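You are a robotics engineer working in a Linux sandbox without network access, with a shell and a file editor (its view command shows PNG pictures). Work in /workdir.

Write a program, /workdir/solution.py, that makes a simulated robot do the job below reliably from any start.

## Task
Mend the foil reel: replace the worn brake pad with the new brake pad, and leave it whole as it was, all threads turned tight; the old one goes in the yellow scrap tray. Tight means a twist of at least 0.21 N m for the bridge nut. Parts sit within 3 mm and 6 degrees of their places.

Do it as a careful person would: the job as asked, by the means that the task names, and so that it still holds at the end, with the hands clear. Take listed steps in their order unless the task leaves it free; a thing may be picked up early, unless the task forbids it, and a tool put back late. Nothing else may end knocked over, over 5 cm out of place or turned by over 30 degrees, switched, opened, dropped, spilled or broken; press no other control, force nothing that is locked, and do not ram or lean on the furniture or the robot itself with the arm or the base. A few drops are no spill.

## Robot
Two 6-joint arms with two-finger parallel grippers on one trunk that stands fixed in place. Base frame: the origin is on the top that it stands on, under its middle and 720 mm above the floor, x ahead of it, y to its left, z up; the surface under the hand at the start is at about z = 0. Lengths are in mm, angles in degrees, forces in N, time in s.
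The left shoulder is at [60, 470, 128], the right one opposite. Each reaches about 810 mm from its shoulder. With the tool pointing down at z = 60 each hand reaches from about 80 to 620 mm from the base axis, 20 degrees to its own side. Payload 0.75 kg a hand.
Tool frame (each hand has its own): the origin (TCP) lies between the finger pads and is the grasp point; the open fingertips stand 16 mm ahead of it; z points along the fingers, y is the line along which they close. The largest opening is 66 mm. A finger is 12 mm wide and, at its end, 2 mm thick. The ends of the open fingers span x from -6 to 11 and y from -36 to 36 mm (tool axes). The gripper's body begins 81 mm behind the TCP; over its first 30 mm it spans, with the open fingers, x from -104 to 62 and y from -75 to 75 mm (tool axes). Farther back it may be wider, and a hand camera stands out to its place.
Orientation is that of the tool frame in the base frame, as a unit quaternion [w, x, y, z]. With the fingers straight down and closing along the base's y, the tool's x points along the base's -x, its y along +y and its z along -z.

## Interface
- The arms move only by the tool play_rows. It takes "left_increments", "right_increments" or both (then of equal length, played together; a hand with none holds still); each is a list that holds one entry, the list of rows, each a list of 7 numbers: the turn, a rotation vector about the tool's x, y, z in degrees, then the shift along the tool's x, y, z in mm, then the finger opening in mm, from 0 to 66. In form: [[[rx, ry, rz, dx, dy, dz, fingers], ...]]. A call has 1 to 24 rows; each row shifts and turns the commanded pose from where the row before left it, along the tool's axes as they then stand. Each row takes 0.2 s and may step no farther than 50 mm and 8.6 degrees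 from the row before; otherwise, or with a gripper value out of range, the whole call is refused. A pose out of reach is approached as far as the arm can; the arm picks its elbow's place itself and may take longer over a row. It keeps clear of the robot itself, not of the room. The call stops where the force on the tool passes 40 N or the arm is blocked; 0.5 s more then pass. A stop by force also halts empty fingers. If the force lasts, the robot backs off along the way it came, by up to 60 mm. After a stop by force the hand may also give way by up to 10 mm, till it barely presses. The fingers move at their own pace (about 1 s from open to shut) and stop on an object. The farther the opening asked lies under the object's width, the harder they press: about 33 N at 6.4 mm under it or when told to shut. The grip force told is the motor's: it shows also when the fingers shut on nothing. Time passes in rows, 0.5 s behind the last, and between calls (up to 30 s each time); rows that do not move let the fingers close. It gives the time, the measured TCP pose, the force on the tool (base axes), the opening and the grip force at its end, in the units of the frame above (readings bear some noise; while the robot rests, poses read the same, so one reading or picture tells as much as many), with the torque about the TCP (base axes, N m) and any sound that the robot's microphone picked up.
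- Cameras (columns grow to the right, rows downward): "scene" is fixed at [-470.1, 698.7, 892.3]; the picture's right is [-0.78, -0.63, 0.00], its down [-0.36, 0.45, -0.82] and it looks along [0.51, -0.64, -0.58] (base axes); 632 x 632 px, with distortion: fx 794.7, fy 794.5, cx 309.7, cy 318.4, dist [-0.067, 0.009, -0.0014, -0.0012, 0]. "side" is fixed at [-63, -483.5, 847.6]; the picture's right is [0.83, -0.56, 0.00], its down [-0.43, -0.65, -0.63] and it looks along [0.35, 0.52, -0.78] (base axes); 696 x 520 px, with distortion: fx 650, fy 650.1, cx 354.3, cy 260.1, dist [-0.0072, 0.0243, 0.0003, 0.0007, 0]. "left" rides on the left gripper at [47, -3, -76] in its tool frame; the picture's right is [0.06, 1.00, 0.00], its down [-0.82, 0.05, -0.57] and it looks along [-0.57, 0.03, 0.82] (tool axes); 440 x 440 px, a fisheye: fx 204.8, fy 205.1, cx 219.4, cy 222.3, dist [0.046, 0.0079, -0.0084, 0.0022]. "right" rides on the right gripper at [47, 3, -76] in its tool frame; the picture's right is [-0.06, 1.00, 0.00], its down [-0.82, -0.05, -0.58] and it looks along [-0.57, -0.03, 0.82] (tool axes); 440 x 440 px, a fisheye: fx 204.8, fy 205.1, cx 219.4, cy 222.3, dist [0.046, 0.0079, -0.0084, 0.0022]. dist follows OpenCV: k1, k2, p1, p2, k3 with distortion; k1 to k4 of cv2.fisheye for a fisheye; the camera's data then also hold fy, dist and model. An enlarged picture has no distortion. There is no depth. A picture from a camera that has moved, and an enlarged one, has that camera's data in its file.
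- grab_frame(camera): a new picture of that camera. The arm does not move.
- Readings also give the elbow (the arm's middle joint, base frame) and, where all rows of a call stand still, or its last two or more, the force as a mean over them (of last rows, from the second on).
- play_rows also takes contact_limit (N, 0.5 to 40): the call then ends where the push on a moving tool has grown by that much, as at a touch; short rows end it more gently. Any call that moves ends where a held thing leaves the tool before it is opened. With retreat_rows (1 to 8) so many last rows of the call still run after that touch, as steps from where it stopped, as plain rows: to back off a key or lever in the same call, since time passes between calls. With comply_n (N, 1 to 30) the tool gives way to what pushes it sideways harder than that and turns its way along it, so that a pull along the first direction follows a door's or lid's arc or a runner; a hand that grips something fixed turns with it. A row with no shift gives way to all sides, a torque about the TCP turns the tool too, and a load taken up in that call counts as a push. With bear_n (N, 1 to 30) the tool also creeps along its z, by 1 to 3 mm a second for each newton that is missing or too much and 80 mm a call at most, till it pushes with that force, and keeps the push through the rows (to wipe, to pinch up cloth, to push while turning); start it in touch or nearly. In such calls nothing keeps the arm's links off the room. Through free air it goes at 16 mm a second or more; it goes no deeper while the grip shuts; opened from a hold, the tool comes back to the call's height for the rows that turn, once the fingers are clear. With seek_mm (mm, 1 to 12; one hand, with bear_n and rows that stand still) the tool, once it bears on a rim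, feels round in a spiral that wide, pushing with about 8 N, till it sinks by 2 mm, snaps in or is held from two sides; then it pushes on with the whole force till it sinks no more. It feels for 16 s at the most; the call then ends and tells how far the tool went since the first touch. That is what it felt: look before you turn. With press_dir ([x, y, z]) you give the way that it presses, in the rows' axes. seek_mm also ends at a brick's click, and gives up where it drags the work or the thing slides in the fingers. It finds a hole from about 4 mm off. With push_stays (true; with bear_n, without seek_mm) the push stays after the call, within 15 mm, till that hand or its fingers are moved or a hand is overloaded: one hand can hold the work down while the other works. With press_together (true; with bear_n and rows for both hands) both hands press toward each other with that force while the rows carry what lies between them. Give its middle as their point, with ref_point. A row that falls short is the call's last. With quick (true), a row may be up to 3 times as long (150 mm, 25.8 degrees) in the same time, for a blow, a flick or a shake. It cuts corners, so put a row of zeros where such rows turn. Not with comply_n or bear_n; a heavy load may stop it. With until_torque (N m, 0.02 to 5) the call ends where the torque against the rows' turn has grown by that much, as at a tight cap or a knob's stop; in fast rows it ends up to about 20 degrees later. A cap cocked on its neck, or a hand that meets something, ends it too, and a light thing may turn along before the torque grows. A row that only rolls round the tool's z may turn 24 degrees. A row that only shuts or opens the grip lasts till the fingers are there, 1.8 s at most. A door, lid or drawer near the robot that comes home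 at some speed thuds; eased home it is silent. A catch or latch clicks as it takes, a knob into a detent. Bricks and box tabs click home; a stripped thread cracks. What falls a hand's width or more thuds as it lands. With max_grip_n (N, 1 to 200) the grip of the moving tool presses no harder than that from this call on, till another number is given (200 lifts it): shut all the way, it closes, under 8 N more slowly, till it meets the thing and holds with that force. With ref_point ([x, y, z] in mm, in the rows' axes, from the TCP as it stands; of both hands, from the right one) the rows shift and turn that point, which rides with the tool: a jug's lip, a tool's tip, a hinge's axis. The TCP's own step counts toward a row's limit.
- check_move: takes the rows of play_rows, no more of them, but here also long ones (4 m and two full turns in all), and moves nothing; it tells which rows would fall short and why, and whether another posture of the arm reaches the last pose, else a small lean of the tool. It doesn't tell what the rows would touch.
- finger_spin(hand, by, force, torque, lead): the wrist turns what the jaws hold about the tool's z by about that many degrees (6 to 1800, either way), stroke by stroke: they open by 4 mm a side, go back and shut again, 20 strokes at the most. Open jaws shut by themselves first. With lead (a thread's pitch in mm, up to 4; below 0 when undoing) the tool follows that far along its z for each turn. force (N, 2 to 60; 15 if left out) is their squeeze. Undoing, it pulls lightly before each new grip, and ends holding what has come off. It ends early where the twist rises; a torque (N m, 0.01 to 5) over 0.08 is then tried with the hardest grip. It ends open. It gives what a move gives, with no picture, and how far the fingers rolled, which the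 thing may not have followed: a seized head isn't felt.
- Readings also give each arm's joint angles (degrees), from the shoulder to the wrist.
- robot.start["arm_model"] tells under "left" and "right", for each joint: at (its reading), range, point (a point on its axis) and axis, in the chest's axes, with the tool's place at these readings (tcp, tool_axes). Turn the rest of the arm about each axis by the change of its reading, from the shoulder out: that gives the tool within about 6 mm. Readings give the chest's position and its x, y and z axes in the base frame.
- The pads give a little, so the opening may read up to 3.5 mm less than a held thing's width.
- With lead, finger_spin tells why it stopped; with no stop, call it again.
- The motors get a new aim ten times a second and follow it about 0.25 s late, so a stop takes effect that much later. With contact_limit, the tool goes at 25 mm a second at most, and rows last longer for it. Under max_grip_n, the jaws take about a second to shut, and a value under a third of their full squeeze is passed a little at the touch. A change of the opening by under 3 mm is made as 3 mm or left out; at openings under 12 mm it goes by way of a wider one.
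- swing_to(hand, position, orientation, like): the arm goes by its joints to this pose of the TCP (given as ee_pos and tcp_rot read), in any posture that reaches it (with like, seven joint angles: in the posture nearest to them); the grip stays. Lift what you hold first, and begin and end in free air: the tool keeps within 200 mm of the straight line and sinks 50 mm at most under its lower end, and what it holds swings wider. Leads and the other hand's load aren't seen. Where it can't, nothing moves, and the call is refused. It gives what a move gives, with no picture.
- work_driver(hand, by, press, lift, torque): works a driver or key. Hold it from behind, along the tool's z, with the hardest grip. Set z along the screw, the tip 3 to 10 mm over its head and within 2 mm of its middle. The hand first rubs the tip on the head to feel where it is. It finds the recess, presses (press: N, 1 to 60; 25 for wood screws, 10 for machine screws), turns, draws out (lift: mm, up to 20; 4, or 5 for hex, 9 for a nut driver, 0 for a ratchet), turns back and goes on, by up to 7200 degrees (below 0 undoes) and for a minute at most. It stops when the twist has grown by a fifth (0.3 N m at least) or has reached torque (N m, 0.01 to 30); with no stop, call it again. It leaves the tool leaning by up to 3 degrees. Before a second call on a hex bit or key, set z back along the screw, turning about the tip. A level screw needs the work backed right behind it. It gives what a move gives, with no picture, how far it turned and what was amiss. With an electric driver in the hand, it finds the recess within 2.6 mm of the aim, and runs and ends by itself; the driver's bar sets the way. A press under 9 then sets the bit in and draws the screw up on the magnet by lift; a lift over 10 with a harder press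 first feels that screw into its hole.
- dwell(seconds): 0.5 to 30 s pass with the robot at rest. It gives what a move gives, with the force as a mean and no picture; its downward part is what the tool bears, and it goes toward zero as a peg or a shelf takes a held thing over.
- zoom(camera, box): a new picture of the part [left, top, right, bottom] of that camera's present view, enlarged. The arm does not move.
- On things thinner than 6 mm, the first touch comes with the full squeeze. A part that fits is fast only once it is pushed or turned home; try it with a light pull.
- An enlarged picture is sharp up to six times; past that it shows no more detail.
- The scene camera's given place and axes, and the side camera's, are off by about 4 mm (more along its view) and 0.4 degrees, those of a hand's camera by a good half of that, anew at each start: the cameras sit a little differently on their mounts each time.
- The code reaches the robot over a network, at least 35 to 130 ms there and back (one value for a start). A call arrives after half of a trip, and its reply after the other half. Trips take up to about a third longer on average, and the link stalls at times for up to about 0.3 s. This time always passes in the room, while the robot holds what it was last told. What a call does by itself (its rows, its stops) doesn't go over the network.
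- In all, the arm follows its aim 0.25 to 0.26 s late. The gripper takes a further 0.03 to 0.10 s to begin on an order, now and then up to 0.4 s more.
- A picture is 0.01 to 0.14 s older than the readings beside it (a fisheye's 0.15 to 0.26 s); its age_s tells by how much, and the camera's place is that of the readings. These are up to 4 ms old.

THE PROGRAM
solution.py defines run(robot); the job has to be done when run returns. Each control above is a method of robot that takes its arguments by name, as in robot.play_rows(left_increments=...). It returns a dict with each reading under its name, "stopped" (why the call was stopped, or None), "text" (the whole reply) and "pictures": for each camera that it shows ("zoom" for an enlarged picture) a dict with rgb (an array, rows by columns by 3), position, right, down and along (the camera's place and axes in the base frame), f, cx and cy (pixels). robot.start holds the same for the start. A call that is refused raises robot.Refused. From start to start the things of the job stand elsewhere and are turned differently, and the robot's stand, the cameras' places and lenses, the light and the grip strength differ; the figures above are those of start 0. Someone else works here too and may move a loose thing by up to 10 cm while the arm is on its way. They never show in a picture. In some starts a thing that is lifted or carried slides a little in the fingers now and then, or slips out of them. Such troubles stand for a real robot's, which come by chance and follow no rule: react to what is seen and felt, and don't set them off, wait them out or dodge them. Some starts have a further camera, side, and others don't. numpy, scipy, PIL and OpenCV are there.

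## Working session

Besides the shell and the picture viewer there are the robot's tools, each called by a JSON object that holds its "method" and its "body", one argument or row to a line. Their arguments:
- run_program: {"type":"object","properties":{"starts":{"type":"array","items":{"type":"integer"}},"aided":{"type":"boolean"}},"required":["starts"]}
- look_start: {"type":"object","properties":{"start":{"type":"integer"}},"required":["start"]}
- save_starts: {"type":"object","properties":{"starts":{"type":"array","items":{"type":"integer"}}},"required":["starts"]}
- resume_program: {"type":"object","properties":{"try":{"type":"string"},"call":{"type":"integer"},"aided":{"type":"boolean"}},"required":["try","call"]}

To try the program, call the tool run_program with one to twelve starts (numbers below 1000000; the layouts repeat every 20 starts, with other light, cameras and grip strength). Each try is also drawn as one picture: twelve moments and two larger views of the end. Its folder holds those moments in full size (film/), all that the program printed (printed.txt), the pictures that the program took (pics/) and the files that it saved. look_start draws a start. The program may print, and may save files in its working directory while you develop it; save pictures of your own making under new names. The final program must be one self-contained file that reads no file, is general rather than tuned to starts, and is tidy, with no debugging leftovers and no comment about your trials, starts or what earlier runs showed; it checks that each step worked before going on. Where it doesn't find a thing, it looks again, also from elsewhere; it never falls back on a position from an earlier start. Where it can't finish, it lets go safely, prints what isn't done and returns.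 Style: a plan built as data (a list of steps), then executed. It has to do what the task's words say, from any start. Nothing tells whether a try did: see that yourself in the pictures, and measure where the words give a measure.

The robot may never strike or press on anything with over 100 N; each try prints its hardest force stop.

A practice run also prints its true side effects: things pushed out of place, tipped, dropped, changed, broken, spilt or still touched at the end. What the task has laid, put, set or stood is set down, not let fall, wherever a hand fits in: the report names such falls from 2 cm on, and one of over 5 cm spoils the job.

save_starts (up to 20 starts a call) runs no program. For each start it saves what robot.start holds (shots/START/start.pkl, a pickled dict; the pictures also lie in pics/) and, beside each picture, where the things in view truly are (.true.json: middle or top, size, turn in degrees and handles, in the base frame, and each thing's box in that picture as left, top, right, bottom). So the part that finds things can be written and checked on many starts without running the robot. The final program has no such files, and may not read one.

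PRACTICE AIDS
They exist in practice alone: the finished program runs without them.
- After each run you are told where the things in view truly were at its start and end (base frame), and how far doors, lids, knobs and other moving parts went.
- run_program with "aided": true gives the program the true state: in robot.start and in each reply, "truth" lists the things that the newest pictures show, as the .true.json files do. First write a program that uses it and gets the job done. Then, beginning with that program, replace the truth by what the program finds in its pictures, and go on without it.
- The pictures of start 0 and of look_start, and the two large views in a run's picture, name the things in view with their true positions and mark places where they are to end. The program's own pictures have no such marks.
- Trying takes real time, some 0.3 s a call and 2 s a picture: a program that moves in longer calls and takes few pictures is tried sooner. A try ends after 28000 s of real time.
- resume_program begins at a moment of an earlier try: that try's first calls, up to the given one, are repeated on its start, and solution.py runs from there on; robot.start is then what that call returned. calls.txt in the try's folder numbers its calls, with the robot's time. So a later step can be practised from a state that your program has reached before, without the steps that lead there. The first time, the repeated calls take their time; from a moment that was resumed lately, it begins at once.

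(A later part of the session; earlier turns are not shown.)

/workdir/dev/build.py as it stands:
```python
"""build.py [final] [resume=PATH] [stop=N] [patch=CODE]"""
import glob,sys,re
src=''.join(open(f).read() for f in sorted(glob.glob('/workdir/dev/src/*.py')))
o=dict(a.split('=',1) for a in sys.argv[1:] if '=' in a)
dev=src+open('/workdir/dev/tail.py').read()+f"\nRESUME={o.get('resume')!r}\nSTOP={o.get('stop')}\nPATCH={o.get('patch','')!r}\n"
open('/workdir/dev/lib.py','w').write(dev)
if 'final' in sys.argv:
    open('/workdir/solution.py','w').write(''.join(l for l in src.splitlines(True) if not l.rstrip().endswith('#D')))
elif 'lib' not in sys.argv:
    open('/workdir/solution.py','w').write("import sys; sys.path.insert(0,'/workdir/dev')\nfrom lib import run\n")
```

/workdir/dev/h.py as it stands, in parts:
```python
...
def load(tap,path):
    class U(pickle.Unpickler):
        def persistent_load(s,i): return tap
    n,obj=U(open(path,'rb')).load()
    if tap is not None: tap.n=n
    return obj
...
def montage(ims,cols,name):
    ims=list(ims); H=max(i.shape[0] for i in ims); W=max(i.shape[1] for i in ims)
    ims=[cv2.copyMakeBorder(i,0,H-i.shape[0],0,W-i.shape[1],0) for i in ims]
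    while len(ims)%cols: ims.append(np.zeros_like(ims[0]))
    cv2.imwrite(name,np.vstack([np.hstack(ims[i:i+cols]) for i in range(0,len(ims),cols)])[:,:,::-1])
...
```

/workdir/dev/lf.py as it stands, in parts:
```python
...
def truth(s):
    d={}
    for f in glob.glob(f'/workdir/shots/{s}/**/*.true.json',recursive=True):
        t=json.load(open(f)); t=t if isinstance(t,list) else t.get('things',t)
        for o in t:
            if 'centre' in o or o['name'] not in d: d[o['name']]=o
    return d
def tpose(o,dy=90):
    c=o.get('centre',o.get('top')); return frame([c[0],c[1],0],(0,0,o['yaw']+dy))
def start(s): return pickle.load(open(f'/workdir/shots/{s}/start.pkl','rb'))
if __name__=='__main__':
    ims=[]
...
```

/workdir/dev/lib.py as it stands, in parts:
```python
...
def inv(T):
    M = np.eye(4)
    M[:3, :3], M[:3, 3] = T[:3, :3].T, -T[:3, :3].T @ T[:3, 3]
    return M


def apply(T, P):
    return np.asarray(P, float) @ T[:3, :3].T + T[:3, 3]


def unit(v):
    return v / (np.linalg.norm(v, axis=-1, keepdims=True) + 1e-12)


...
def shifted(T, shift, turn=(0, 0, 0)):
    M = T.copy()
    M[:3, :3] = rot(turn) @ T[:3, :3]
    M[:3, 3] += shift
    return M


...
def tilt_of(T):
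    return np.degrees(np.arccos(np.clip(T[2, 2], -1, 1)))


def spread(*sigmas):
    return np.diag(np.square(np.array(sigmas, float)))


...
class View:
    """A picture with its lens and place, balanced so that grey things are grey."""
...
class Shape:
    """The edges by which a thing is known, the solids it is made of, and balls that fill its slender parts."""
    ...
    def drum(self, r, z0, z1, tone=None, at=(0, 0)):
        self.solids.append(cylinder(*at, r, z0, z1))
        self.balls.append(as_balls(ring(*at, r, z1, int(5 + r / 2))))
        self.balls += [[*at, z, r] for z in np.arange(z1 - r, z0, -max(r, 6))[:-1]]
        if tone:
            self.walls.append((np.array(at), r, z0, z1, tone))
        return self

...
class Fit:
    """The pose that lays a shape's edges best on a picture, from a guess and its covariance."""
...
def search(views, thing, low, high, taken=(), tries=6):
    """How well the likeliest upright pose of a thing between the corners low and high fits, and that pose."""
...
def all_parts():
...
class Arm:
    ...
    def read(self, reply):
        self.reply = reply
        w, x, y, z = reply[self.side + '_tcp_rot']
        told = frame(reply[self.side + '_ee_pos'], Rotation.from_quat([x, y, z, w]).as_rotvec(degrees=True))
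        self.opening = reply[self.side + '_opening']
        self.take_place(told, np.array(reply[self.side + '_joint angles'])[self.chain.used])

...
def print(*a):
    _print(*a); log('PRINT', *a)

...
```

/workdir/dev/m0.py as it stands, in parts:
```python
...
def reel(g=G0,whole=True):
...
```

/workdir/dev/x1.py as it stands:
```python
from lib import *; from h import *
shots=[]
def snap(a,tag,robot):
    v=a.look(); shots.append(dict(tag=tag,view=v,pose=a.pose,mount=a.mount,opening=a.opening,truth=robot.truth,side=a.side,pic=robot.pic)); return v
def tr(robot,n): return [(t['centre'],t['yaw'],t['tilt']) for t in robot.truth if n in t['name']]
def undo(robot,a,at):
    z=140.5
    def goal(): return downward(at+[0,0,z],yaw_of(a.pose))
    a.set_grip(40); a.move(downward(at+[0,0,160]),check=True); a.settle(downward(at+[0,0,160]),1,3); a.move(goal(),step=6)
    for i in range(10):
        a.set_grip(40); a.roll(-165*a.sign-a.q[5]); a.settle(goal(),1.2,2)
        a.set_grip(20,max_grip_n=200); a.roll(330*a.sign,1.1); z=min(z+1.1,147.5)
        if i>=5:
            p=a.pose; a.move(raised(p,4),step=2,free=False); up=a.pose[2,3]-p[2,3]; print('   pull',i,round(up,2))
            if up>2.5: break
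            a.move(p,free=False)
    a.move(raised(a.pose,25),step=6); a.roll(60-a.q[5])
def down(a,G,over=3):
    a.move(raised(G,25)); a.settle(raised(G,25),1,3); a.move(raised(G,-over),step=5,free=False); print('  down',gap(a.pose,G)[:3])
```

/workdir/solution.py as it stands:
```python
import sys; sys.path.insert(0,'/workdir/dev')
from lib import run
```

```bash
cd /workdir; cat > dev/seq.py <<'E'
import sys,re
run,a,b,side=sys.argv[1],int(sys.argv[2]),int(sys.argv[3]),sys.argv[4]
for blk in open(f'/workdir/runs/{run}/tap.txt').read().split('== ')[1:]:
    n=int(blk.split()[0])
    if a<=n<=b:
        g=lambda k:(re.search(rf'{side}_{k}: (.*)',blk) or [0,''])[1]
        print(blk.split('\n')[0][:70].replace('_increments','').replace('stopped=None',''),re.search(r'time_s: (.*)',blk)[1],g('ee_pos'),g('joint angles'),g('force'),g('opening'))
E
python dev/seq.py 022_start0 418 432 left; python dev/seq.py 022_start0 453 463 right;  python dev/seq.py 022_start0 485 495 right; python dev/seq.py 022_start6 490 503 left;  sed -n '/bring., .bridge bar., .reel/,/left nut., .reel/p' runs/022_start6/log.txt | cut -c1-200; head -c 600 runs/022_start0/calls.txt; sed -n 421,428p runs/022_start0/calls.txt | cut -c1-300
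```

```text
453 play_rows {'right': 4}  762.1 [285.4, -52.1, 149.4] [57.1, 23.9, 0.0, 72.4, 11.1, 84.1, 85.9] [1.6, 1.3, 1.8] 17.6
485 play_rows {'right': 1}  801.1 [280.0, -52.4, 157.5] [61.2, 23.6, 0.0, 70.6, 2.5, 86.3, 152.5] [3.3, 6.8, 1.1] 29.6
490 play_rows {'right': 1}  777.0 [239.5, 392.1, 222.5] [22.5, -32.2, 0.0, 120.5, 0.9, 90.2, -7.6] [1.3, 0.0, 0.1] 35.3
#453 ===== 14 ('bring', 'bridge bar', 'reel') t 724.10 651.00 cpu 48.92
#453 take bridge bar right 3.10 180 30.08 0.09 [31.7 4.5 112.1 2.7 65.1 2.3]
#454 way (0, 0) (0, 0) 0 [np.float64(26.1), np.float64(77.9)]
#455 way (0, 0) (0, 0) 0 [np.float64(78.5), np.float64(39.5)]
#457 sight bridge bar [-0.1 -2.3 -0.1 -0.2 0.2 -0.1] [360.3 -281.5 -0.4 -0.2 0.0 -60.0] T[([348.0, -281.0, 5.0], -150.0, 0)] sup 0.85 n 163
#459 sight bridge bar [-0.3 -0.0 -0.3 0.3 -0.2 0.0] [360.0 -281.5 -0.7 0.2 -0.0 -59.9] T[([348.0, -281.0, 5.0], -150.0, 0)] sup 0.84 n 154
#462 at 0.65 [0.5 -0.4 -0.1 0.0 -0.0 0.4]
#463 clamp bridge bar 29.70 28.40
#465 load bridge bar [0.0 0.6 0.7 0.5 0.0 -0.4] [360.1 -284.2 68.6 -0.0 -0.3 -60.0] T[([348.0, -284.0, 75.0], -150.0, 0)] sup 0.70 n 137
#465 put bridge bar reel right 0 0 [241.3 -0.1 112.0 0.0 0.0 0.2] 90.59 [68.5 30.2 57.6 2.2 94.4 -21.4]
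#465 way (10, 0) (5, 0) 0 [np.float64(37.4), np.float64(11.0)]
#467 learn right [-0.1 -0.5 -0.2 -0.0 -0.0 -0.0] sup 0.80 n 112
#467 load bridge bar [0.0 0.0 0.3 0.0 0.0 -0.1] [243.0 1.1 145.7 -1.0 -0.8 0.1] T[([232.0, 1.0, 151.0], -90.0, 2)] sup 0.80 n 137
#469 learn right [0.0 0.0 -0.1 0.0 -0.0 -0.0] sup 0.80 n 170
#469 load bridge bar [0.0 -0.0 0.0 0.3 0.0 0.0] [242.2 2.9 135.5 0.4 -0.3 0.4] T[([231.0, 3.0, 141.0], -90.0, 1)] sup 0.82 n 137
#477 mouth (0, 0) 0.91 [0.6 -0.4 0.9 0.1 0.2 0.2] T[([231.0, -1.0, 146.0], -90.0, 0)]
#478 sink 127.50 3 [0.8 0.5 1.1 0.5 -0.1 0.0] [1.5, 2.1, 4.7]
#479 sink 112.00 3 [1.0 1.2 12.7 1.5 -0.7 0.1] [1.1, 1.6, 15.5]
#480 sink 112.00 8 [1.0 1.2 12.8 2.0 -0.9 0.1] [1.1, 0.7, 18.7]
#480 PRINT bring bridge bar reel: the bridge bar sticks
#481 put bridge bar reel right 0.51 180 [241.3 -0.1 112.0 -0.0 -0.0 -179.8] -89.37 [68.2 28.6 60.4 2.8 91.9 158.3]
#481 way (0, 0) (0, 0) 0 [np.float64(7.7), np.float64(11.0)]
#484 learn right [-0.3 -0.1 0.6 0.0 0.2 -0.2] sup 0.57 n 131
#484 load bridge bar [0.1 -0.8 0.3 -8.1 -0.0 0.3] [244.1 1.6 153.4 0.7 13.0 -178.5] T[([232.0, 1.0, 159.0], 91.0, 11)] sup 0.56 n 131
#486 learn right [-0.0 0.0 0.2 -0.0 0.1 0.0] sup 0.74 n 100
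#486 load bridge bar [-0.0 -0.0 -1.0 -1.9 0.0 -0.1] [242.9 0.3 140.0 0.1 -3.6 179.8] T[([231.0, 0.0, 146.0], 90.0, 3)] sup 0.75 n 128
#487 mouth (0, 0) 0.60 [0.4 0.3 -1.0 0.6 -0.2 -0.3] T[([232.0, 0.0, 145.0], 90.0, 1)]
#488 sink 127.50 3 [1.4 1.0 6.9 0.6 -0.7 -0.3] [2.1, 5.5, 15.0]
#489 sink 127.50 8 [1.4 1.1 6.9 1.0 -0.9 -0.2] [-2.5, -6.9, 12.0]
#491 learn right [-0.1 -0.1 -0.4 -0.0 0.0 -0.0] sup 0.78 n 141
#491 load bridge bar [-0.0 0.1 0.2 0.7 0.0 -0.1] [245.2 -0.0 139.7 0.4 -1.2 -179.7] T[([233.0, 0.0, 146.0], 90.0, 1)] sup 0.78 n 130
#499 mouth (0, 0) 1.54 [0.9 0.4 2.5 0.2 -0.2 0.2] T[([232.0, 0.0, 148.0], 90.0, 0)]
#500 sink 127.50 3 [0.3 0.5 2.4 0.9 -0.1 0.3] [2.8, 9.8, 3.9]
#501 sink 112.00 3 [-0.4 0.8 1.7 0.9 0.0 0.1] [-0.2, 0.9, 3.6]
#504 learn right [0.1 -0.3 -0.2 -0.1 0.1 0.1] sup 0.71 n 337
#504 sight bridge bar [0.6 0.1 -0.9 -0.0 0.1 -0.0] [241.9 -0.0 111.1 -0.1 -0.1 -179.8] T[([230.0, 0.0, 117.0], 90.0, 0)] sup 0.83 n 122
#504 ===== 15 ('bring', 'left nut', 'reel') t 730.20 791.10 cpu 50.61
1 5.3 s play_rows
2 5.7 s grab_frame
3 10.2 s play_rows
4 10.6 s grab_frame
5 10.7 s grab_frame
6 10.9 s grab_frame
7 16.4 s play_rows
8 16.8 s grab_frame
9 23.6 s play_rows
10 24.0 s grab_frame
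11 26.9 s play_rows
12 27.2 s grab_frame
13 30.0 s play_rows
14 30.4 s grab_frame
15 34.5 s play_rows
16 37.2 s play_rows
17 37.6 s grab_frame
18 40.3 s play_rows
19 40.7 s grab_frame
20 43.4 s play_rows
21 43.8 s grab_frame
22 47.0 s play_rows
23 47.1 s grab_frame
24 47.3 s grab_frame
25 74.0 s play_rows
26 79.6 s play_rows
27 81.4 s play_rows
28 81.8 s grab_frame
29 82.8 s play_rows
30 83.7 s play_ro421 715.6 s play_rows
422 716.5 s play_rows
423 717.4 s play_rows
424 718.2 s play_rows
425 719.1 s play_rows
426 720.0 s play_rows
427 720.8 s play_rows
428 721.7 s play_rowsTraceback (most recent call last):
  File "/workdir/dev/seq.py", line 7, in <module>
    print(blk.split('\n')[0][:70].replace('_increments','').replace('stopped=None',''),re.search(r'time_s: (.*)',blk)[1],g('ee_pos'),g('joint angles'),g('force'),g('opening'))
                                                                                       ~~~~~~~~~~~~~~~~~~~~~~~~~~~~~~^^^
TypeError: 'NoneType' object is not subscriptable
Traceback (most recent call last):
  File "/workdir/dev/seq.py", line 7, in <module>
    print(blk.split('\n')[0][:70].replace('_increments','').replace('stopped=None',''),re.search(r'time_s: (.*)',blk)[1],g('ee_pos'),g('joint angles'),g('force'),g('opening'))
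                                                                                       ~~~~~~~~~~~~~~~~~~~~~~~~~~~~~~^^^
TypeError: 'NoneType' object is not subscriptable
Traceback (most recent call last):
  File "/workdir/dev/seq.py", line 7, in <module>
    print(blk.split('\n')[0][:70].replace('_increments','').replace('stopped=None',''),re.search(r'time_s: (.*)',blk)[1],g('ee_pos'),g('joint angles'),g('force'),g('opening'))
                                                                                       ~~~~~~~~~~~~~~~~~~~~~~~~~~~~~~^^^
TypeError: 'NoneType' object is not subscriptable
Traceback (most recent call last):
  File "/workdir/dev/seq.py", line 7, in <module>
    print(blk.split('\n')[0][:70].replace('_increments','').replace('stopped=None',''),re.search(r'time_s: (.*)',blk)[1],g('ee_pos'),g('joint angles'),g('force'),g('opening'))
                                                                                       ~~~~~~~~~~~~~~~~~~~~~~~~~~~~~~^^^
TypeError: 'NoneType' object is not subscriptable
```

View /workdir/runs/022_start6/fits/0265_sight.jpg

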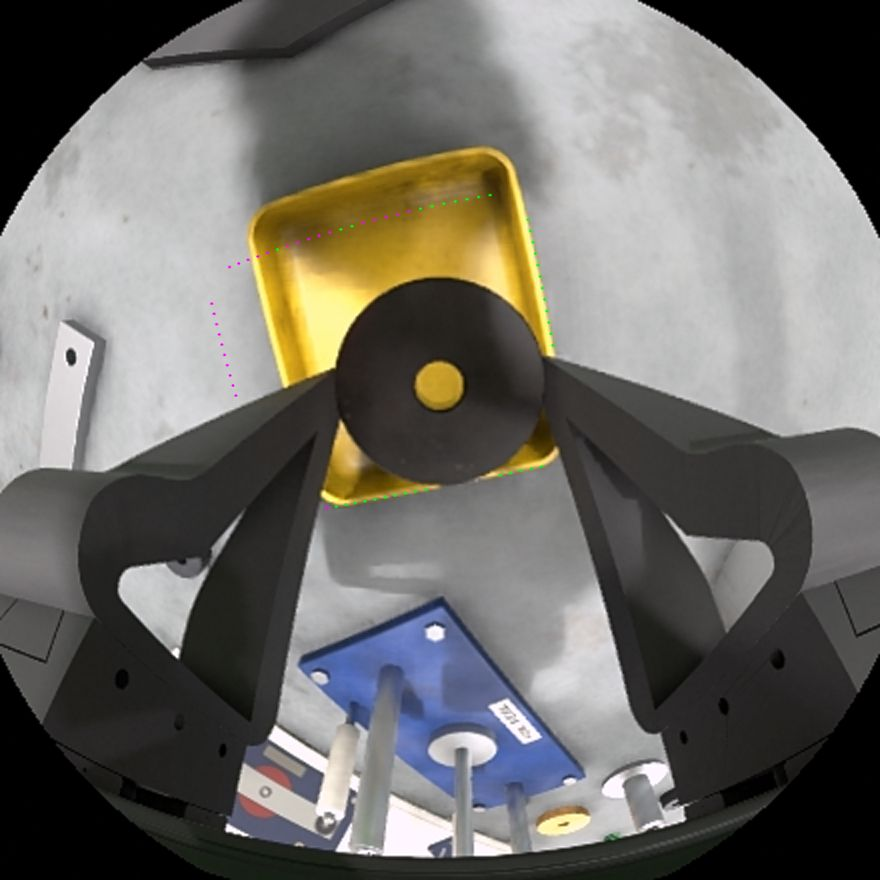

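```bash
cd /workdir; sed -i "s/re.search(r'time_s: (.\*)',blk)\[1\]/(re.search(r'time_s: (.*)',blk) or [0,''])[1]/" dev/seq.py; grep -h 'tray' runs/022_start*/log.txt | grep -v PRINT | cut -c1-200;  python dev/seq.py 022_start0 418 432 left; python dev/seq.py 022_start0 453 463 right;  python dev/seq.py 022_start0 485 495 right; python dev/seq.py 022_start6 490 503 left
```

```text
#24 search scrap tray 8 0.85 [165.7 -167.8 0.0 0.0 0.0 30.6] T[(None, -60.0, None), ([162.0, -169.0, 14.0], -60.0, 0)]
#275 ===== 8 ('bring', 'worn pad', 'tray') t 488.70 384.50 cpu 44.64
#289 put worn pad tray right 1.08 -170 [165.7 -167.8 4.0 -0.0 -0.0 -139.4] -139.36 [64.4 9.9 106.1 10.6 82.4 -157.9]
#292 sight scrap tray [1.6 -1.1 -0.4 -0.9 -0.4 -0.9] [167.3 -169.0 -0.4 -1.0 -0.2 29.7] T[(None, -60.0, None), ([162.0, -169.0, 14.0], -60.0, 0)] sup 0.69 n 63
#22 search scrap tray 8 0.84 [343.0 -203.2 0.0 0.0 0.0 36.9] T[(None, -53.0, None), ([346.0, -208.0, 14.0], -53.0, 0)]
#281 ===== 8 ('bring', 'worn pad', 'tray') t 457.80 318.10 cpu 40.94
#28 search scrap tray 8 0.86 [58.1 -169.6 0.0 0.0 0.0 -10.8] T[(None, -101.0, None), ([49.0, -178.0, 14.0], -101.0, 0)]
#22 search scrap tray 8 0.73 [130.7 -210.3 0.0 -0.0 -0.0 -108.1] T[(None, -109.0, None), ([123.0, -226.0, 14.0], -109.0, 0)]
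#249 ===== 8 ('bring', 'worn pad', 'tray') t 443.70 411.60 cpu 35.90
#263 put worn pad tray right 1.17 170 [130.7 -210.3 4.0 0.0 0.0 61.9] 61.90 [71.8 2.8 116.3 6.0 81.3 9.5]
#265 sight scrap tray [16.4 -10.6 1.8 0.1 -0.1 -0.7] [147.2 -220.9 1.8 0.2 -0.0 -108.8] T[(None, -109.0, None), ([123.0, -226.0, 14.0], -109.0, 0)] sup 0.51 n 63
#265 put worn pad tray right 0.00 -170 [147.2 -220.9 5.8 -0.0 -0.2 81.2] 81.20 [72.8 1.9 117.4 -0.2 81.1 -6.7]
#267 sight scrap tray [-19.6 5.9 1.1 -0.1 -0.4 0.0] [127.6 -215.0 2.9 0.4 -0.4 -108.8] T[(None, -109.0, None), ([123.0, -226.0, 14.0], -109.0, 0)] sup 0.52 n 65
#267 put worn pad tray right 1.19 160 [127.6 -215.0 6.9 -0.3 -0.4 51.2] 51.21 [70.1 1.2 118.3 8.4 80.1 17.6]
#269 sight scrap tray [19.5 -5.9 -0.3 0.2 1.0 0.4] [147.2 -220.8 2.6 -0.3 0.5 -108.3] T[(None, -109.0, None), ([123.0, -226.0, 14.0], -109.0, 0)] sup 0.51 n 66
#269 put worn pad tray right 0.00 -170 [147.2 -220.9 6.6 0.5 0.3 81.7] 81.66 [72.5 2.0 117.4 0.2 81.1 -7.7]
#271 sight scrap tray [-19.5 5.9 0.5 -0.2 -1.0 -0.5] [127.7 -215.0 3.1 0.5 -0.3 -108.8] T[(None, -109.0, None), ([123.0, -226.0, 14.0], -109.0, 0)] sup 0.51 n 66
#271 put worn pad tray right 1.19 160 [127.6 -215.0 7.1 -0.2 -0.4 51.2] 51.18 [70.1 1.2 118.3 8.5 80.1 17.6]
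#273 sight scrap tray [19.5 -6.0 -0.3 0.1 0.7 0.3] [147.1 -221.0 2.8 -0.2 0.3 -108.5] T[(None, -109.0, None), ([123.0, -226.0, 14.0], -109.0, 0)] sup 0.52 n 66
#273 put worn pad tray right 0.00 -170 [147.2 -221.0 6.8 0.3 0.1 81.5] 81.53 [72.6 1.9 117.4 0.1 81.1 -7.3]
#275 sight scrap tray [-19.8 6.0 0.1 -0.1 -0.7 -0.1] [127.4 -215.0 2.9 0.4 -0.2 -108.6] T[(None, -109.0, None), ([123.0, -226.0, 14.0], -109.0, 0)] sup 0.50 n 66
#275 put worn pad tray right 1.19 160 [127.3 -215.0 6.9 -0.2 -0.4 51.4] 51.38 [70.1 1.2 118.3 8.5 80.1 17.4]
#277 sight scrap tray [19.6 -6.2 -0.2 0.1 0.7 0.2] [147.0 -221.2 2.7 -0.2 0.4 -108.4] T[(None, -109.0, None), ([123.0, -226.0, 14.0], -109.0, 0)] sup 0.52 n 67
#277 put worn pad tray right 0.00 -170 [147.0 -221.2 6.7 0.4 0.2 81.6] 81.59 [72.6 1.9 117.5 0.1 81.1 -7.4]
#279 sight scrap tray [-19.5 6.3 0.2 -0.3 -1.1 -0.5] [127.5 -215.0 2.8 0.6 -0.6 -108.9] T[(None, -109.0, None), ([123.0, -226.0, 14.0], -109.0, 0)] sup 0.52 n 66
#279 put worn pad tray right 1.19 160 [127.4 -214.9 6.8 -0.5 -0.6 51.1] 51.13 [70.3 1.2 118.3 8.2 80.1 18.0]
#281 sight scrap tray [19.5 -6.0 -0.5 0.3 1.3 0.5] [147.0 -221.0 2.3 -0.4 0.5 -108.3] T[(None, -109.0, None), ([123.0, -226.0, 14.0], -109.0, 0)] sup 0.51 n 67
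#281 put worn pad tray right 0.00 -170 [147.0 -221.0 6.3 0.5 0.3 81.7] 81.65 [72.5 2.0 117.4 0.2 81.1 -7.7]
#283 sight scrap tray [-19.6 6.0 0.2 -0.1 -0.9 -0.3] [127.4 -214.9 2.5 0.4 -0.2 -108.6] T[(None, -109.0, None), ([123.0, -226.0, 14.0], -109.0, 0)] sup 0.51 n 66
#283 put worn pad tray right 1.19 160 [127.4 -214.9 6.5 -0.1 -0.4 51.4] 51.37 [70.1 1.2 118.3 8.5 80.1 17.4]
#285 sight scrap tray [19.6 -5.9 0.1 0.1 0.7 0.1] [147.0 -220.8 2.7 -0.2 0.4 -108.5] T[(None, -109.0, None), ([123.0, -226.0, 14.0], -109.0, 0)] sup 0.53 n 67
#285 put worn pad tray right 0.00 -170 [147.0 -220.9 6.7 0.4 0.2 81.5] 81.48 [72.6 2.0 117.4 0.1 81.1 -7.3]
#287 sight scrap tray [-19.5 5.9 0.0 -0.2 -0.8 -0.0] [127.5 -214.9 2.7 0.4 -0.3 -108.6] T[(None, -109.0, None), ([123.0, -226.0, 14.0], -109.0, 0)] sup 0.50 n 66
#287 put worn pad tray right 2.86 -180 [127.4 -214.9 6.7 -0.3 -0.4 71.4] 71.43 [74.4 2.1 117.2 3.3 81.3 3.6]
#289 sight scrap tray [-0.3 0.3 -0.0 -0.0 0.2 -0.0] [127.2 -214.6 2.7 0.3 -0.2 -108.6] T[(None, -109.0, None), ([123.0, -226.0, 14.0], -109.0, 0)] sup 0.48 n 69
418 grab_frame {'camera': 'left'}      
419 play_rows {'left': 3}  714.3 [275.6, -50.8, 145.9] [66.2, 40.2, 0.0, 45.0, 3.8, 87.5, 147.8] [5.3, -14.7, 5.2] 26.7
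420 grab_frame {'camera': 'left'}      
421 play_rows {'left': 1}  715.6 [277.3, -46.7, 145.5] [65.7, 39.9, 0.0, 45.7, 4.3, 87.8, 147.5] [4.8, -14.1, 3.6] 26.7
422 play_rows {'left': 1}  716.5 [282.9, -44.9, 145.2] [65.3, 39.8, 0.0, 45.9, 3.8, 87.5, 147.5] [5.7, -13.4, 2.6] 26.7
423 play_rows {'left': 1}  717.4 [282.3, -43.4, 145.8] [65.3, 39.8, 0.0, 45.7, 3.6, 88.0, 148.0] [-1.1, 2.2, -5.3] 26.7
424 play_rows {'left': 1}  718.2 [282.1, -45.9, 148.0] [65.3, 39.7, 0.0, 45.6, 3.9, 87.5, 148.0] [2.6, -6.0, -0.9] 26.7
425 play_rows {'left': 1}  719.1 [281.5, -46.0, 151.1] [65.3, 39.4, 0.0, 45.6, 4.1, 87.5, 147.6] [4.5, -9.9, 0.5] 26.7
426 play_rows {'left': 1}  720.0 [280.5, -46.0, 151.1] [65.5, 39.4, 0.0, 45.5, 3.9, 87.7, 147.4] [-1.4, 4.4, -1.3] 26.7
427 play_rows {'left': 1}  720.8 [280.1, -46.0, 151.6] [65.5, 39.4, 0.0, 45.4, 4.0, 87.8, 147.4] [-4.4, 11.9, -3.7] 26.7
428 play_rows {'left': 1}  721.7 [280.3, -47.1, 151.6] [65.5, 39.6, 0.0, 45.0, 4.0, 87.9, 147.9] [-4.2, 9.8, -2.1] 26.7
429 play_rows {'left': 9}  724.1 [280.4, -46.6, 139.8] [65.5, 38.7, 0.0, 49.0, 3.8, 84.3, 147.8] [3.4, -6.2, 1.9] 26.7
430 play_rows {'left': 5}  725.8 [279.9, -46.6, 122.0] [65.5, 38.7, 0.0, 52.4, 3.9, 81.0, 147.2] [0.4, -2.2, 2.1] 26.7
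431 play_rows {'left': 5}  727.5 [280.2, -46.6, 106.9] [65.6, 38.7, 0.0, 55.3, 3.9, 78.0, 147.0] [2.0, -5.3, 6.4] 26.7
432 play_rows {'left': 1, 'max_grip_n': 200}  729.4 [279.6, -45.9, 106.7] [65.6, 38.7, 0.0, 55.3, 3.9, 78.2, 147.0] [-2.6, 5.8, -2.1] 43.6
453 play_rows {'right': 4}  762.1 [285.4, -52.1, 149.4] [57.1, 23.9, 0.0, 72.4, 11.1, 84.1, 85.9] [1.6, 1.3, 1.8] 17.6
454 grab_frame {'camera': 'right'}      
455 play_rows {'right': 1}  763.5 [282.9, -53.5, 146.7] [57.4, 23.9, 0.0, 72.8, 10.7, 84.2, 86.3] [5.8, 7.9, 0.6] 17.6
456 play_rows {'right': 1}  764.4 [281.5, -54.1, 146.4] [57.6, 23.9, 0.0, 72.9, 10.3, 84.4, 87.2] [5.0, 6.4, 0.1] 17.6
457 play_rows {'right': 1}  765.3 [281.7, -53.8, 146.6] [57.6, 23.6, 0.0, 73.3, 10.3, 83.8, 87.2] [5.5, 8.6, 0.6] 17.6
458 play_rows {'right': 1}  766.2 [280.8, -54.6, 147.5] [57.6, 23.6, 0.0, 73.2, 10.5, 84.4, 86.9] [-1.7, -1.1, -4.2] 17.6
459 play_rows {'right': 1}  767.1 [281.5, -53.6, 148.7] [57.6, 23.5, 0.0, 73.0, 10.5, 84.2, 86.3] [-0.8, 1.1, -3.1] 17.6
460 play_rows {'right': 1}  767.9 [283.7, -53.7, 148.9] [57.4, 23.5, 0.0, 73.0, 10.5, 84.0, 86.3] [2.9, 4.2, -1.0] 17.6
461 play_rows {'right': 1}  768.8 [283.3, -53.4, 149.2] [57.4, 23.5, 0.0, 73.0, 10.6, 84.0, 86.6] [3.5, 6.7, -0.5] 17.6
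462 play_rows {'right': 1}  769.7 [281.9, -55.3, 150.1] [57.4, 23.5, 0.0, 72.8, 10.6, 84.8, 86.6] [-1.9, -0.4, -3.4] 17.6
463 play_rows {'right': 9}  772.1 [283.8, -53.7, 135.2] [57.4, 24.0, 0.0, 74.9, 10.5, 81.8, 86.1] [-0.1, 0.1, 2.8] 17.6
485 play_rows {'right': 1}  801.1 [280.0, -52.4, 157.5] [61.2, 23.6, 0.0, 70.6, 2.5, 86.3, 152.5] [3.3, 6.8, 1.1] 29.6
486 grab_frame {'camera': 'right'}      
487 play_rows {'right': 1}  802.5 [279.5, -53.6, 156.0] [61.0, 23.6, 0.0, 70.9, 2.8, 86.4, 151.3] [-0.3, 0.5, -3.0] 29.6
488 play_rows {'right': 1}  803.3 [281.0, -53.5, 156.3] [60.9, 23.6, 0.0, 70.9, 2.9, 86.1, 151.3] [2.9, 7.9, -1.6] 29.6
489 play_rows {'right': 1}  804.2 [281.1, -55.0, 156.5] [60.8, 23.5, 0.0, 70.9, 2.6, 86.5, 151.7] [2.5, 2.7, -2.9] 29.6
490 play_rows {'right': 1}  805.0 [280.7, -54.8, 156.7] [60.9, 23.5, 0.0, 70.9, 2.6, 86.5, 151.5] [4.2, 6.1, -2.1] 29.6
491 play_rows {'right': 1}  805.9 [280.0, -54.7, 156.9] [61.0, 23.5, 0.0, 70.9, 2.6, 86.5, 151.5] [2.9, 3.8, -3.9] 29.6
492 play_rows {'right': 1}  807.0 [280.2, -53.5, 159.2] [61.0, 23.3, 0.0, 70.8, 2.7, 86.3, 151.5] [4.6, 8.2, -0.7] 29.6
493 play_rows {'right': 1}  807.8 [279.7, -53.9, 159.5] [61.0, 23.2, 0.0, 70.8, 2.8, 86.4, 151.5] [1.3, 1.1, -0.5] 29.6
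494 play_rows {'right': 1}  808.7 [279.2, -55.0, 159.4] [61.1, 23.2, 0.0, 70.9, 2.5, 86.7, 151.5] [-2.6, -5.9, -3.0] 29.6
495 play_rows {'right': 9}  811.3 [279.2, -54.8, 142.8] [61.1, 23.8, 0.0, 73.2, 2.7, 84.1, 151.4] [-0.3, 0.9, 0.8] 29.6
490 play_rows {'right': 1}  777.0 [239.5, 392.1, 222.5] [22.5, -32.2, 0.0, 120.5, 0.9, 90.2, -7.6] [1.3, 0.0, 0.1] 35.3
491 grab_frame {'camera': 'right'}      
492 play_rows {'right': 1}  778.3 [239.5, 392.1, 222.6] [22.5, -32.2, 0.0, 120.5, 0.9, 90.2, -7.6] [0.9, -0.2, 1.1] 35.3
493 play_rows {'right': 1}  779.1 [239.5, 392.1, 222.6] [22.5, -32.2, 0.0, 120.5, 0.9, 90.2, -7.6] [1.5, -0.7, 1.2] 35.3
494 play_rows {'right': 1}  780.0 [239.5, 392.1, 222.6] [22.5, -32.2, 0.0, 120.5, 0.9, 90.2, -7.6] [0.6, 0.4, -0.6] 35.3
495 play_rows {'right': 1}  780.8 [239.5, 392.1, 222.6] [22.5, -32.2, 0.0, 120.5, 0.9, 90.2, -7.6] [0.8, 0.2, 0.1] 35.3
496 play_rows {'right': 1}  781.6 [239.5, 392.1, 222.6] [22.5, -32.2, 0.0, 120.5, 0.9, 90.2, -7.6] [1.0, 0.3, 0.6] 35.3
497 play_rows {'right': 1}  782.4 [239.5, 392.1, 222.6] [22.5, -32.2, 0.0, 120.5, 0.9, 90.2, -7.6] [1.0, -0.3, 0.1] 35.3
498 play_rows {'right': 1}  783.2 [239.5, 392.1, 222.6] [22.5, -32.2, 0.0, 120.5, 0.9, 90.2, -7.6] [1.5, 0.1, -0.6] 35.3
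499 play_rows {'right': 1}  784.1 [239.5, 392.1, 222.6] [22.5, -32.2, 0.0, 120.5, 0.9, 90.2, -7.5] [-0.5, 0.3, 0.2] 35.3
500 play_rows {'right': 9}  786.5 [239.5, 392.1, 222.6] [22.5, -32.2, 0.0, 120.5, 0.9, 90.2, -7.5] [0.8, -0.2, -0.2] 35.3
501 play_rows {'right': 6}  788.5 [239.5, 392.1, 222.6] [22.5, -32.2, 0.0, 120.5, 0.9, 90.2, -7.5] [0.8, 0.1, -0.8] 35.3
502 play_rows {'right': 1, 'max_grip_n': 200}  789.5 [239.5, 392.1, 222.6] [22.5, -32.2, 0.0, 120.5, 0.9, 90.2, -7.5] [-0.1, 0.9, 0.0] 35.3
503 play_rows {'right': 5}  791.1 [239.5, 392.1, 222.6] [22.5, -32.2, 0.0, 120.5, 0.9, 90.2, -7.5] [1.3, 0.5, -0.3] 35.3
```

```bash
cd /workdir; cat > dev/bias.py <<'E'
# bias of in-hand fits near the reel, in the camera's horizontal direction / up
import sys,glob,re,pickle,ast; sys.path.insert(0,'/workdir/dev')
from lib import *
import lf
def cases(pattern,kinds=('load',)):
    for run in sorted(glob.glob(f'/workdir/runs/{pattern}')):
        try: job=H.load(None,run+'/ck_01.pkl')[1]
        except Exception: continue
        s=int(run.split('start')[1])%20; W=job.bench.reel.pose; Tr=lf.tpose(lf.truth(s)['bridge bar'])
        for kind in kinds:
          for f in sorted(glob.glob(run+f'/fits/*_{kind}.pkl')):
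            if not os.path.exists(f.replace(kind,'learn')): continue
            a,vd,png,pose=pickle.load(open(f,'rb'))
            if not a[-1] or a[-1]=='T[]': continue
            v=View(dict(f=1,cx=0,cy=0,right=[1,0,0],down=[0,1,0],along=[0,0,1],position=[0,0,0],rgb=cv2.imdecode(png,1))); rgb=v.rgb; v.__dict__.update(vd); v.rgb=rgb
            p=apply(Tr@inv(W),pose[:3,3]); t=min(ast.literal_eval(a[-1][1:]),key=lambda t:np.linalg.norm(np.array(t[0])-p))
            yield f,a[1],v,pose,apply(W@inv(Tr),t[0]),t[2]
def err(v,part,pose,c):
    e=apply(pose,[0,0,part.height/2+ZOFF.get(part.name.split()[-1],0)])-c; d=unit((pose[:3,3]-v.pose[:3,3])*[1,1,0]); return np.array([e@d,e@np.cross([0,0,1],d),e[2]])
ZOFF={}
if __name__=='__main__':
    parts=all_parts(); R=collections.defaultdict(list)
    for f,name,v,pose,c,tilt in cases(sys.argv[1],sys.argv[2:] or ('load',)):
        p=parts[name]; fit=Fit(v,p.shape,pose,spread(2,2,2,1,1,.5)); 
        if fit.support>.4: R[name.split()[-1]].append(np.r_[err(v,p,fit.pose,c),tilt_of(fit.pose)-tilt,fit.support])
    for k,e in R.items(): e=np.array(e); print(k,len(e),'mean',e.mean(0),'sd',e.std(0))
E
python dev/build.py lib; python dev/bias.py '022_*'; python dev/bias.py '022_*' sight
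python - <<'E'
import sys; sys.path.insert(0,'/workdir/dev')
import h,cv2,glob
fs=['022_start0/fits/0615_load.jpg','022_start0/fits/0519_load.jpg','022_start6/fits/0469_load.jpg','022_start12/fits/0162_load.jpg']
h.montage([cv2.resize(cv2.imread('/workdir/runs/'+f)[250:550,290:590,::-1],None,fx=2,fy=2,interpolation=cv2.INTER_CUBIC) for f in fs],2,'/workdir/pics/n1.png')
E
```

```text
pad 4 mean [ 0.27  0.31 -0.51  0.45  0.72] sd [0.32 0.3  0.42 0.99 0.03]
hub 4 mean [-0.05  0.03 -1.18 -0.56  0.71] sd [0.12 0.29 0.6  0.24 0.04]
roll 4 mean [ 0.9   0.39 -0.76 -1.18  0.73] sd [0.81 0.25 0.3  1.24 0.04]
flange 4 mean [-0.   -0.25 -0.36  0.42  0.79] sd [0.21 0.28 0.33 0.17 0.01]
spring 4 mean [ 0.53 -0.07 -1.33  0.46  0.64] sd [0.26 0.36 0.42 0.36 0.03]
bar 7 mean [-0.03  0.47 -0.81 -0.25  0.78] sd [0.26 0.31 0.49 0.61 0.02]
nut 8 mean [ 1.29  0.1  -2.05 -0.93  0.63] sd [0.35 0.32 0.44 1.18 0.06]
nut 17 mean [-0.35  0.27 -0.26  0.51  0.69] sd [0.59 0.35 0.89 0.35 0.06]
pad 2 mean [-0.12  0.26  0.97  0.25  0.85] sd [0.25 0.03 0.24 0.04 0.  ]
hub 2 mean [-0.37 -0.45  1.12  0.33  0.82] sd [0.09 0.06 0.78 0.01 0.  ]
roll 2 mean [ 0.29  0.05 -0.94  0.36  0.84] sd [0.19 0.04 0.23 0.25 0.01]
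flange 2 mean [0.21 0.22 0.17 0.76 0.75] sd [0.   0.01 0.38 0.15 0.04]
spring 2 mean [-0.25 -0.63  0.07  0.12  0.69] sd [0.15 0.27 0.17 0.03 0.01]
bar 2 mean [ 0.25  0.11 -0.55  0.08  0.83] sd [0.44 0.53 0.33 0.02 0.  ]
```

View /workdir/pics/n1.png

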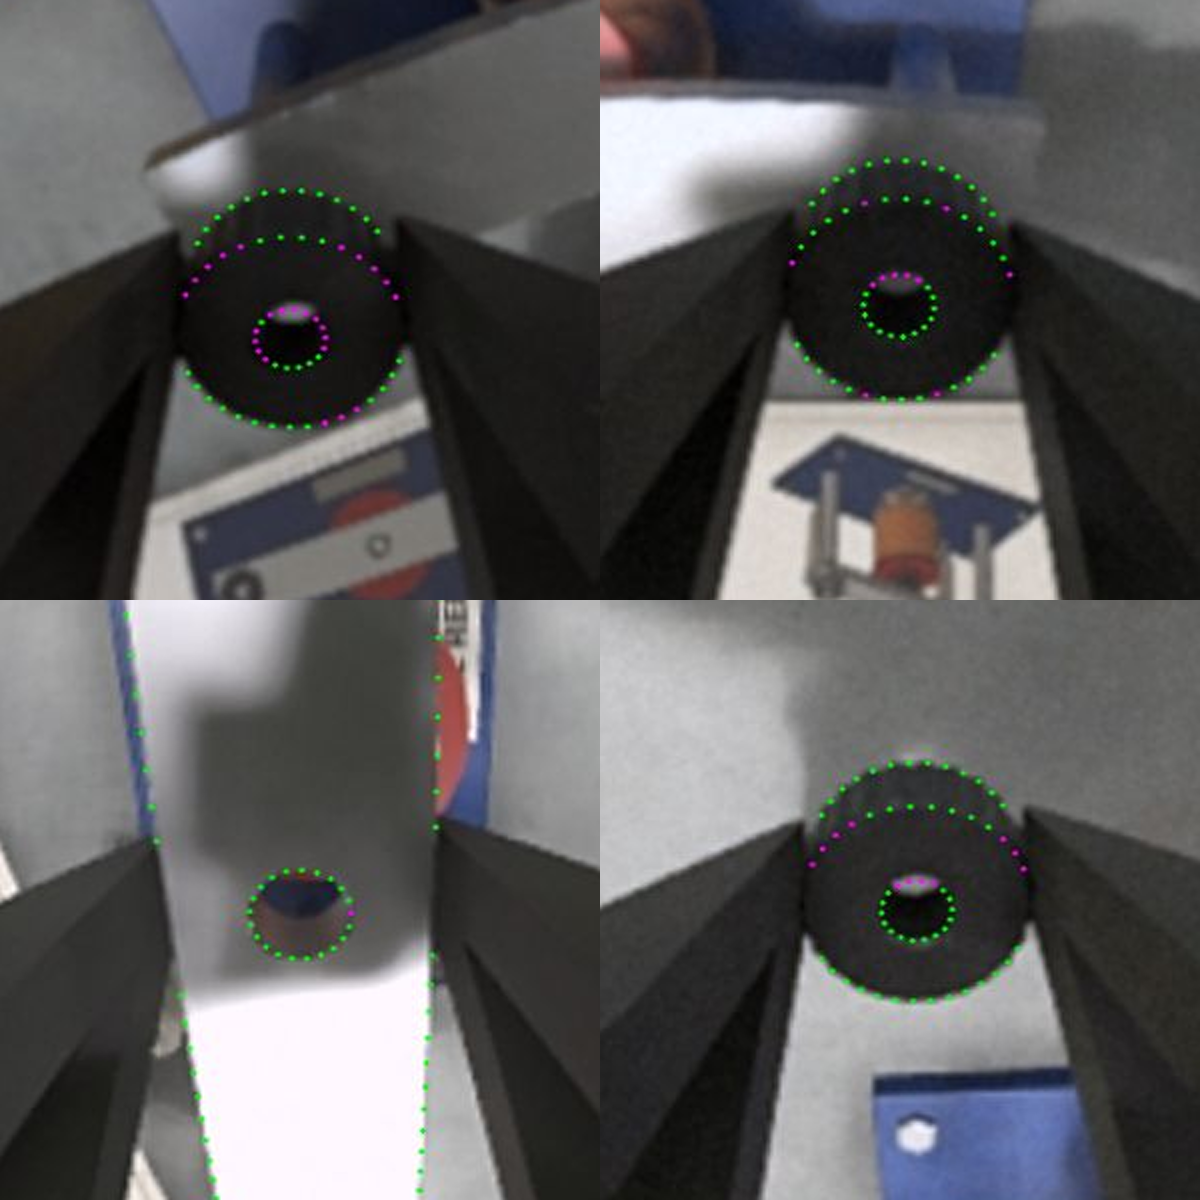

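```bash
cd /workdir; cat > dev/cal5.py <<'E'
from bias import *
parts=all_parts(); p=parts['left nut']
C=[c for c in cases(sys.argv[1],('load',)) if 'nut' in c[1]]; S=[c for c in cases(sys.argv[1],('sight',)) if 'nut' in c[1]]
for r,h,bore in itertools.product((13.6,13.3,13.0),(13,14,12.5),(None,(4.2,'light'),(4.2,'any'),(4.6,'any'))):
    sh=Shape().drum(r-.1,0,h).rim(r,h,'dark').rim(r,0,'dark')
    if bore: sh.rim(bore[0],h,bore[1],True)
    p.height=h; out=''
    for cs in (C,S):
        e=[]
        for f,name,v,pose,c,tilt in cs:
            fit=Fit(v,sh,shifted(pose,c-apply(pose,[0,0,h/2])),spread(2,2,2,1,1,.5))
            if fit.support>.4: e.append(np.r_[err(v,p,fit.pose,c),fit.support])
        e=np.array(e); out+=f' | {e.mean(0)} {e.std(0)[:3]}'
    _p=sys.stdout.write(f'{r} {h} {str(bore):16s}{out}\n')
E
cd dev; python cal5.py '022_*'; python - <<'E'
import sys; sys.path.insert(0,'/workdir/dev')
import lf
for k,v in lf.truth(0).items(): print(k,{a:b for a,b in v.items() if a not in('name','box')})
E
```

```text
13.6 13 None             | [ 1.11  0.12 -1.78  0.69] [0.35 0.28 0.39] | [-0.42  0.28 -0.13  0.7 ] [0.57 0.33 0.8 ]
13.6 13 (4.2, 'light')   | [ 1.14  0.1  -1.78  0.63] [0.32 0.31 0.37] | [-0.42  0.29 -0.05  0.7 ] [0.53 0.34 0.81]
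13.6 13 (4.2, 'any')     | [ 1.08  0.1  -1.77  0.67] [0.34 0.31 0.39] | [-0.42  0.29 -0.05  0.7 ] [0.52 0.34 0.81]
13.6 13 (4.6, 'any')     | [ 1.16  0.16 -1.97  0.68] [0.29 0.32 0.4 ] | [-0.35  0.28 -0.19  0.7 ] [0.51 0.33 0.79]
13.6 14 None             | [ 1.55  0.14 -2.78  0.67] [0.38 0.31 0.38] | [-0.33  0.28 -0.68  0.69] [0.62 0.33 0.86]
13.6 14 (4.2, 'light')   | [ 1.58  0.11 -2.82  0.62] [0.37 0.33 0.37] | [-0.4   0.28 -0.52  0.69] [0.55 0.34 0.81]
13.6 14 (4.2, 'any')     | [ 1.52  0.09 -2.79  0.66] [0.4  0.32 0.38] | [-0.4   0.28 -0.52  0.7 ] [0.55 0.34 0.8 ]
13.6 14 (4.6, 'any')     | [ 1.57  0.17 -2.97  0.66] [0.33 0.33 0.4 ] | [-0.31  0.27 -0.68  0.7 ] [0.53 0.33 0.8 ]
13.6 12.5 None             | [ 0.88  0.11 -1.25  0.7 ] [0.33 0.28 0.41] | [-0.38  0.27  0.06  0.69] [0.48 0.33 0.78]
13.6 12.5 (4.2, 'light')   | [ 0.9   0.11 -1.24  0.64] [0.31 0.31 0.38] | [-0.38  0.28  0.16  0.69] [0.46 0.34 0.8 ]
13.6 12.5 (4.2, 'any')     | [ 0.83  0.09 -1.22  0.68] [0.3  0.32 0.39] | [-0.38  0.28  0.15  0.69] [0.46 0.34 0.8 ]
13.6 12.5 (4.6, 'any')     | [ 0.92  0.16 -1.43  0.69] [0.26 0.31 0.41] | [-0.32  0.27  0.04  0.7 ] [0.46 0.34 0.77]
13.3 13 None             | [ 0.27  0.12 -0.37  0.67] [0.31 0.29 0.36] | [-1.06  0.27  1.42  0.67] [0.68 0.3  0.76]
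13.3 13 (4.2, 'light')   | [ 0.31  0.12 -0.44  0.62] [0.29 0.31 0.3 ] | [-0.98  0.28  1.49  0.65] [0.55 0.34 0.81]
13.3 13 (4.2, 'any')     | [ 0.24  0.1  -0.41  0.66] [0.3  0.31 0.31] | [-1.03  0.26  1.48  0.68] [0.54 0.34 0.78]
13.3 13 (4.6, 'any')     | [ 0.35  0.21 -0.63  0.66] [0.24 0.3  0.31] | [-0.86  0.26  1.28  0.67] [0.44 0.31 0.78]
13.3 14 None             | [ 0.71  0.15 -1.38  0.65] [0.36 0.31 0.39] | [-1.05  0.27  1.    0.68] [0.69 0.32 0.8 ]
13.3 14 (4.2, 'light')   | [ 0.74  0.13 -1.43  0.6 ] [0.35 0.32 0.33] | [-0.99  0.28  1.06  0.64] [0.64 0.36 0.84]
13.3 14 (4.2, 'any')     | [ 0.66  0.09 -1.39  0.65] [0.34 0.33 0.31] | [-1.07  0.26  1.08  0.68] [0.64 0.35 0.79]
13.3 14 (4.6, 'any')     | [ 0.75  0.24 -1.61  0.65] [0.29 0.32 0.34] | [-0.9   0.27  0.84  0.68] [0.53 0.33 0.8 ]
13.3 12.5 None             | [0.03 0.1  0.15 0.67] [0.3  0.29 0.38] | [-0.92  0.25  1.51  0.66] [0.46 0.3  0.8 ]
13.3 12.5 (4.2, 'light')   | [0.05 0.1  0.14 0.62] [0.25 0.33 0.3 ] | [-0.89  0.27  1.63  0.64] [0.45 0.33 0.86]
13.3 12.5 (4.2, 'any')     | [-0.01  0.09  0.15  0.67] [0.26 0.34 0.3 ] | [-0.94  0.24  1.6   0.67] [0.46 0.33 0.83]
13.3 12.5 (4.6, 'any')     | [ 0.12  0.2  -0.09  0.67] [0.23 0.32 0.32] | [-0.86  0.26  1.49  0.67] [0.42 0.3  0.78]
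13.0 13 None             | [-0.59  0.18  1.1   0.64] [0.28 0.32 0.41] | [-1.64  0.25  2.91  0.64] [0.81 0.3  0.85]
13.0 13 (4.2, 'light')   | [-0.55  0.16  1.    0.6 ] [0.23 0.33 0.32] | [-1.49  0.25  2.98  0.61] [0.61 0.33 0.96]
13.0 13 (4.2, 'any')     | [-0.62  0.15  1.04  0.65] [0.24 0.32 0.31] | [-1.63  0.25  2.96  0.66] [0.55 0.33 0.86]
13.0 13 (4.6, 'any')     | [-0.51  0.23  0.83  0.64] [0.2  0.33 0.32] | [-1.4   0.25  2.77  0.65] [0.5  0.29 0.91]
13.0 14 None             | [-0.15  0.17  0.08  0.63] [0.34 0.32 0.42] | [-1.56  0.26  2.41  0.64] [0.72 0.29 0.82]
13.0 14 (4.2, 'light')   | [-0.11  0.16 -0.03  0.58] [0.32 0.31 0.4 ] | [-1.45  0.27  2.42  0.61] [0.7  0.32 0.89]
13.0 14 (4.2, 'any')     | [-0.2   0.15  0.04  0.63] [0.31 0.32 0.38] | [-1.68  0.26  2.56  0.65] [0.69 0.33 0.68]
13.0 14 (4.6, 'any')     | [-0.11  0.23 -0.15  0.62] [0.26 0.33 0.36] | [-1.38  0.25  2.25  0.65] [0.5  0.29 0.86]
13.0 12.5 None             | [-0.86  0.16  1.66  0.65] [0.27 0.3  0.41] | [-1.61  0.25  3.15  0.64] [0.59 0.3  0.9 ]
13.0 12.5 (4.2, 'light')   | [-0.82  0.12  1.57  0.6 ] [0.23 0.32 0.3 ] | [-1.54  0.26  3.27  0.61] [0.63 0.33 0.99]
13.0 12.5 (4.2, 'any')     | [-0.87  0.15  1.58  0.66] [0.23 0.33 0.31] | [-1.67  0.26  3.24  0.66] [0.56 0.33 0.87]
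13.0 12.5 (4.6, 'any')     | [-0.76  0.19  1.4   0.64] [0.19 0.33 0.3 ] | [-1.5   0.25  3.1   0.65] [0.54 0.3  0.86]
new brake pad {'centre': [307.0, 183.0, 5.0], 'size': [50.0, 50.0, 9.0], 'yaw': 70.0, 'tilt': 0, 'foot_top_z': [0.0, 9.0]}
reel hub {'centre': [280.0, -50.0, 54.0], 'size': [58.0, 58.0, 53.0], 'yaw': -90.0, 'tilt': 0, 'foot_top_z': [27.0, 80.0]}
narrow foil roll {'centre': [280.0, -50.0, 57.0], 'size': [54.0, 54.0, 50.0], 'yaw': -90.0, 'tilt': 0, 'foot_top_z': [32.0, 82.0]}
reel flange {'centre': [280.0, -50.0, 89.0], 'size': [58.0, 58.0, 14.0], 'yaw': -90.0, 'tilt': 0, 'foot_top_z': [82.0, 96.0]}
brake spring {'centre': [280.0, -50.0, 104.0], 'size': [19.0, 19.0, 15.0], 'yaw': -90.0, 'tilt': 0, 'foot_top_z': [96.0, 111.0]}
bridge bar {'centre': [280.0, -50.0, 117.0], 'size': [190.0, 30.0, 10.0], 'yaw': -90.0, 'tilt': 0, 'foot_top_z': [112.0, 122.0]}
bridge nut {'centre': [280.0, -130.0, 129.0], 'size': [28.0, 28.0, 13.0], 'yaw': -90.0, 'tilt': 0, 'foot_top_z': [122.0, 135.0]}
worn brake pad {'centre': [280.0, -50.0, 23.0], 'size': [50.0, 50.0, 9.0], 'yaw': -90.0, 'tilt': 0, 'foot_top_z': [18.0, 27.0]}
yellow scrap tray {'centre': [162.0, -169.0, 14.0], 'size': [120.0, 100.0, 28.0], 'yaw': -60.0, 'tilt': 0, 'foot_top_z': [0.0, 28.0]}
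leaflet {'centre': [505.0, -58.0, 133.0], 'size': [420.0, 193.0, 265.0], 'yaw': -86.0, 'tilt': 0, 'foot_top_z': [0.0, 265.0]}
```

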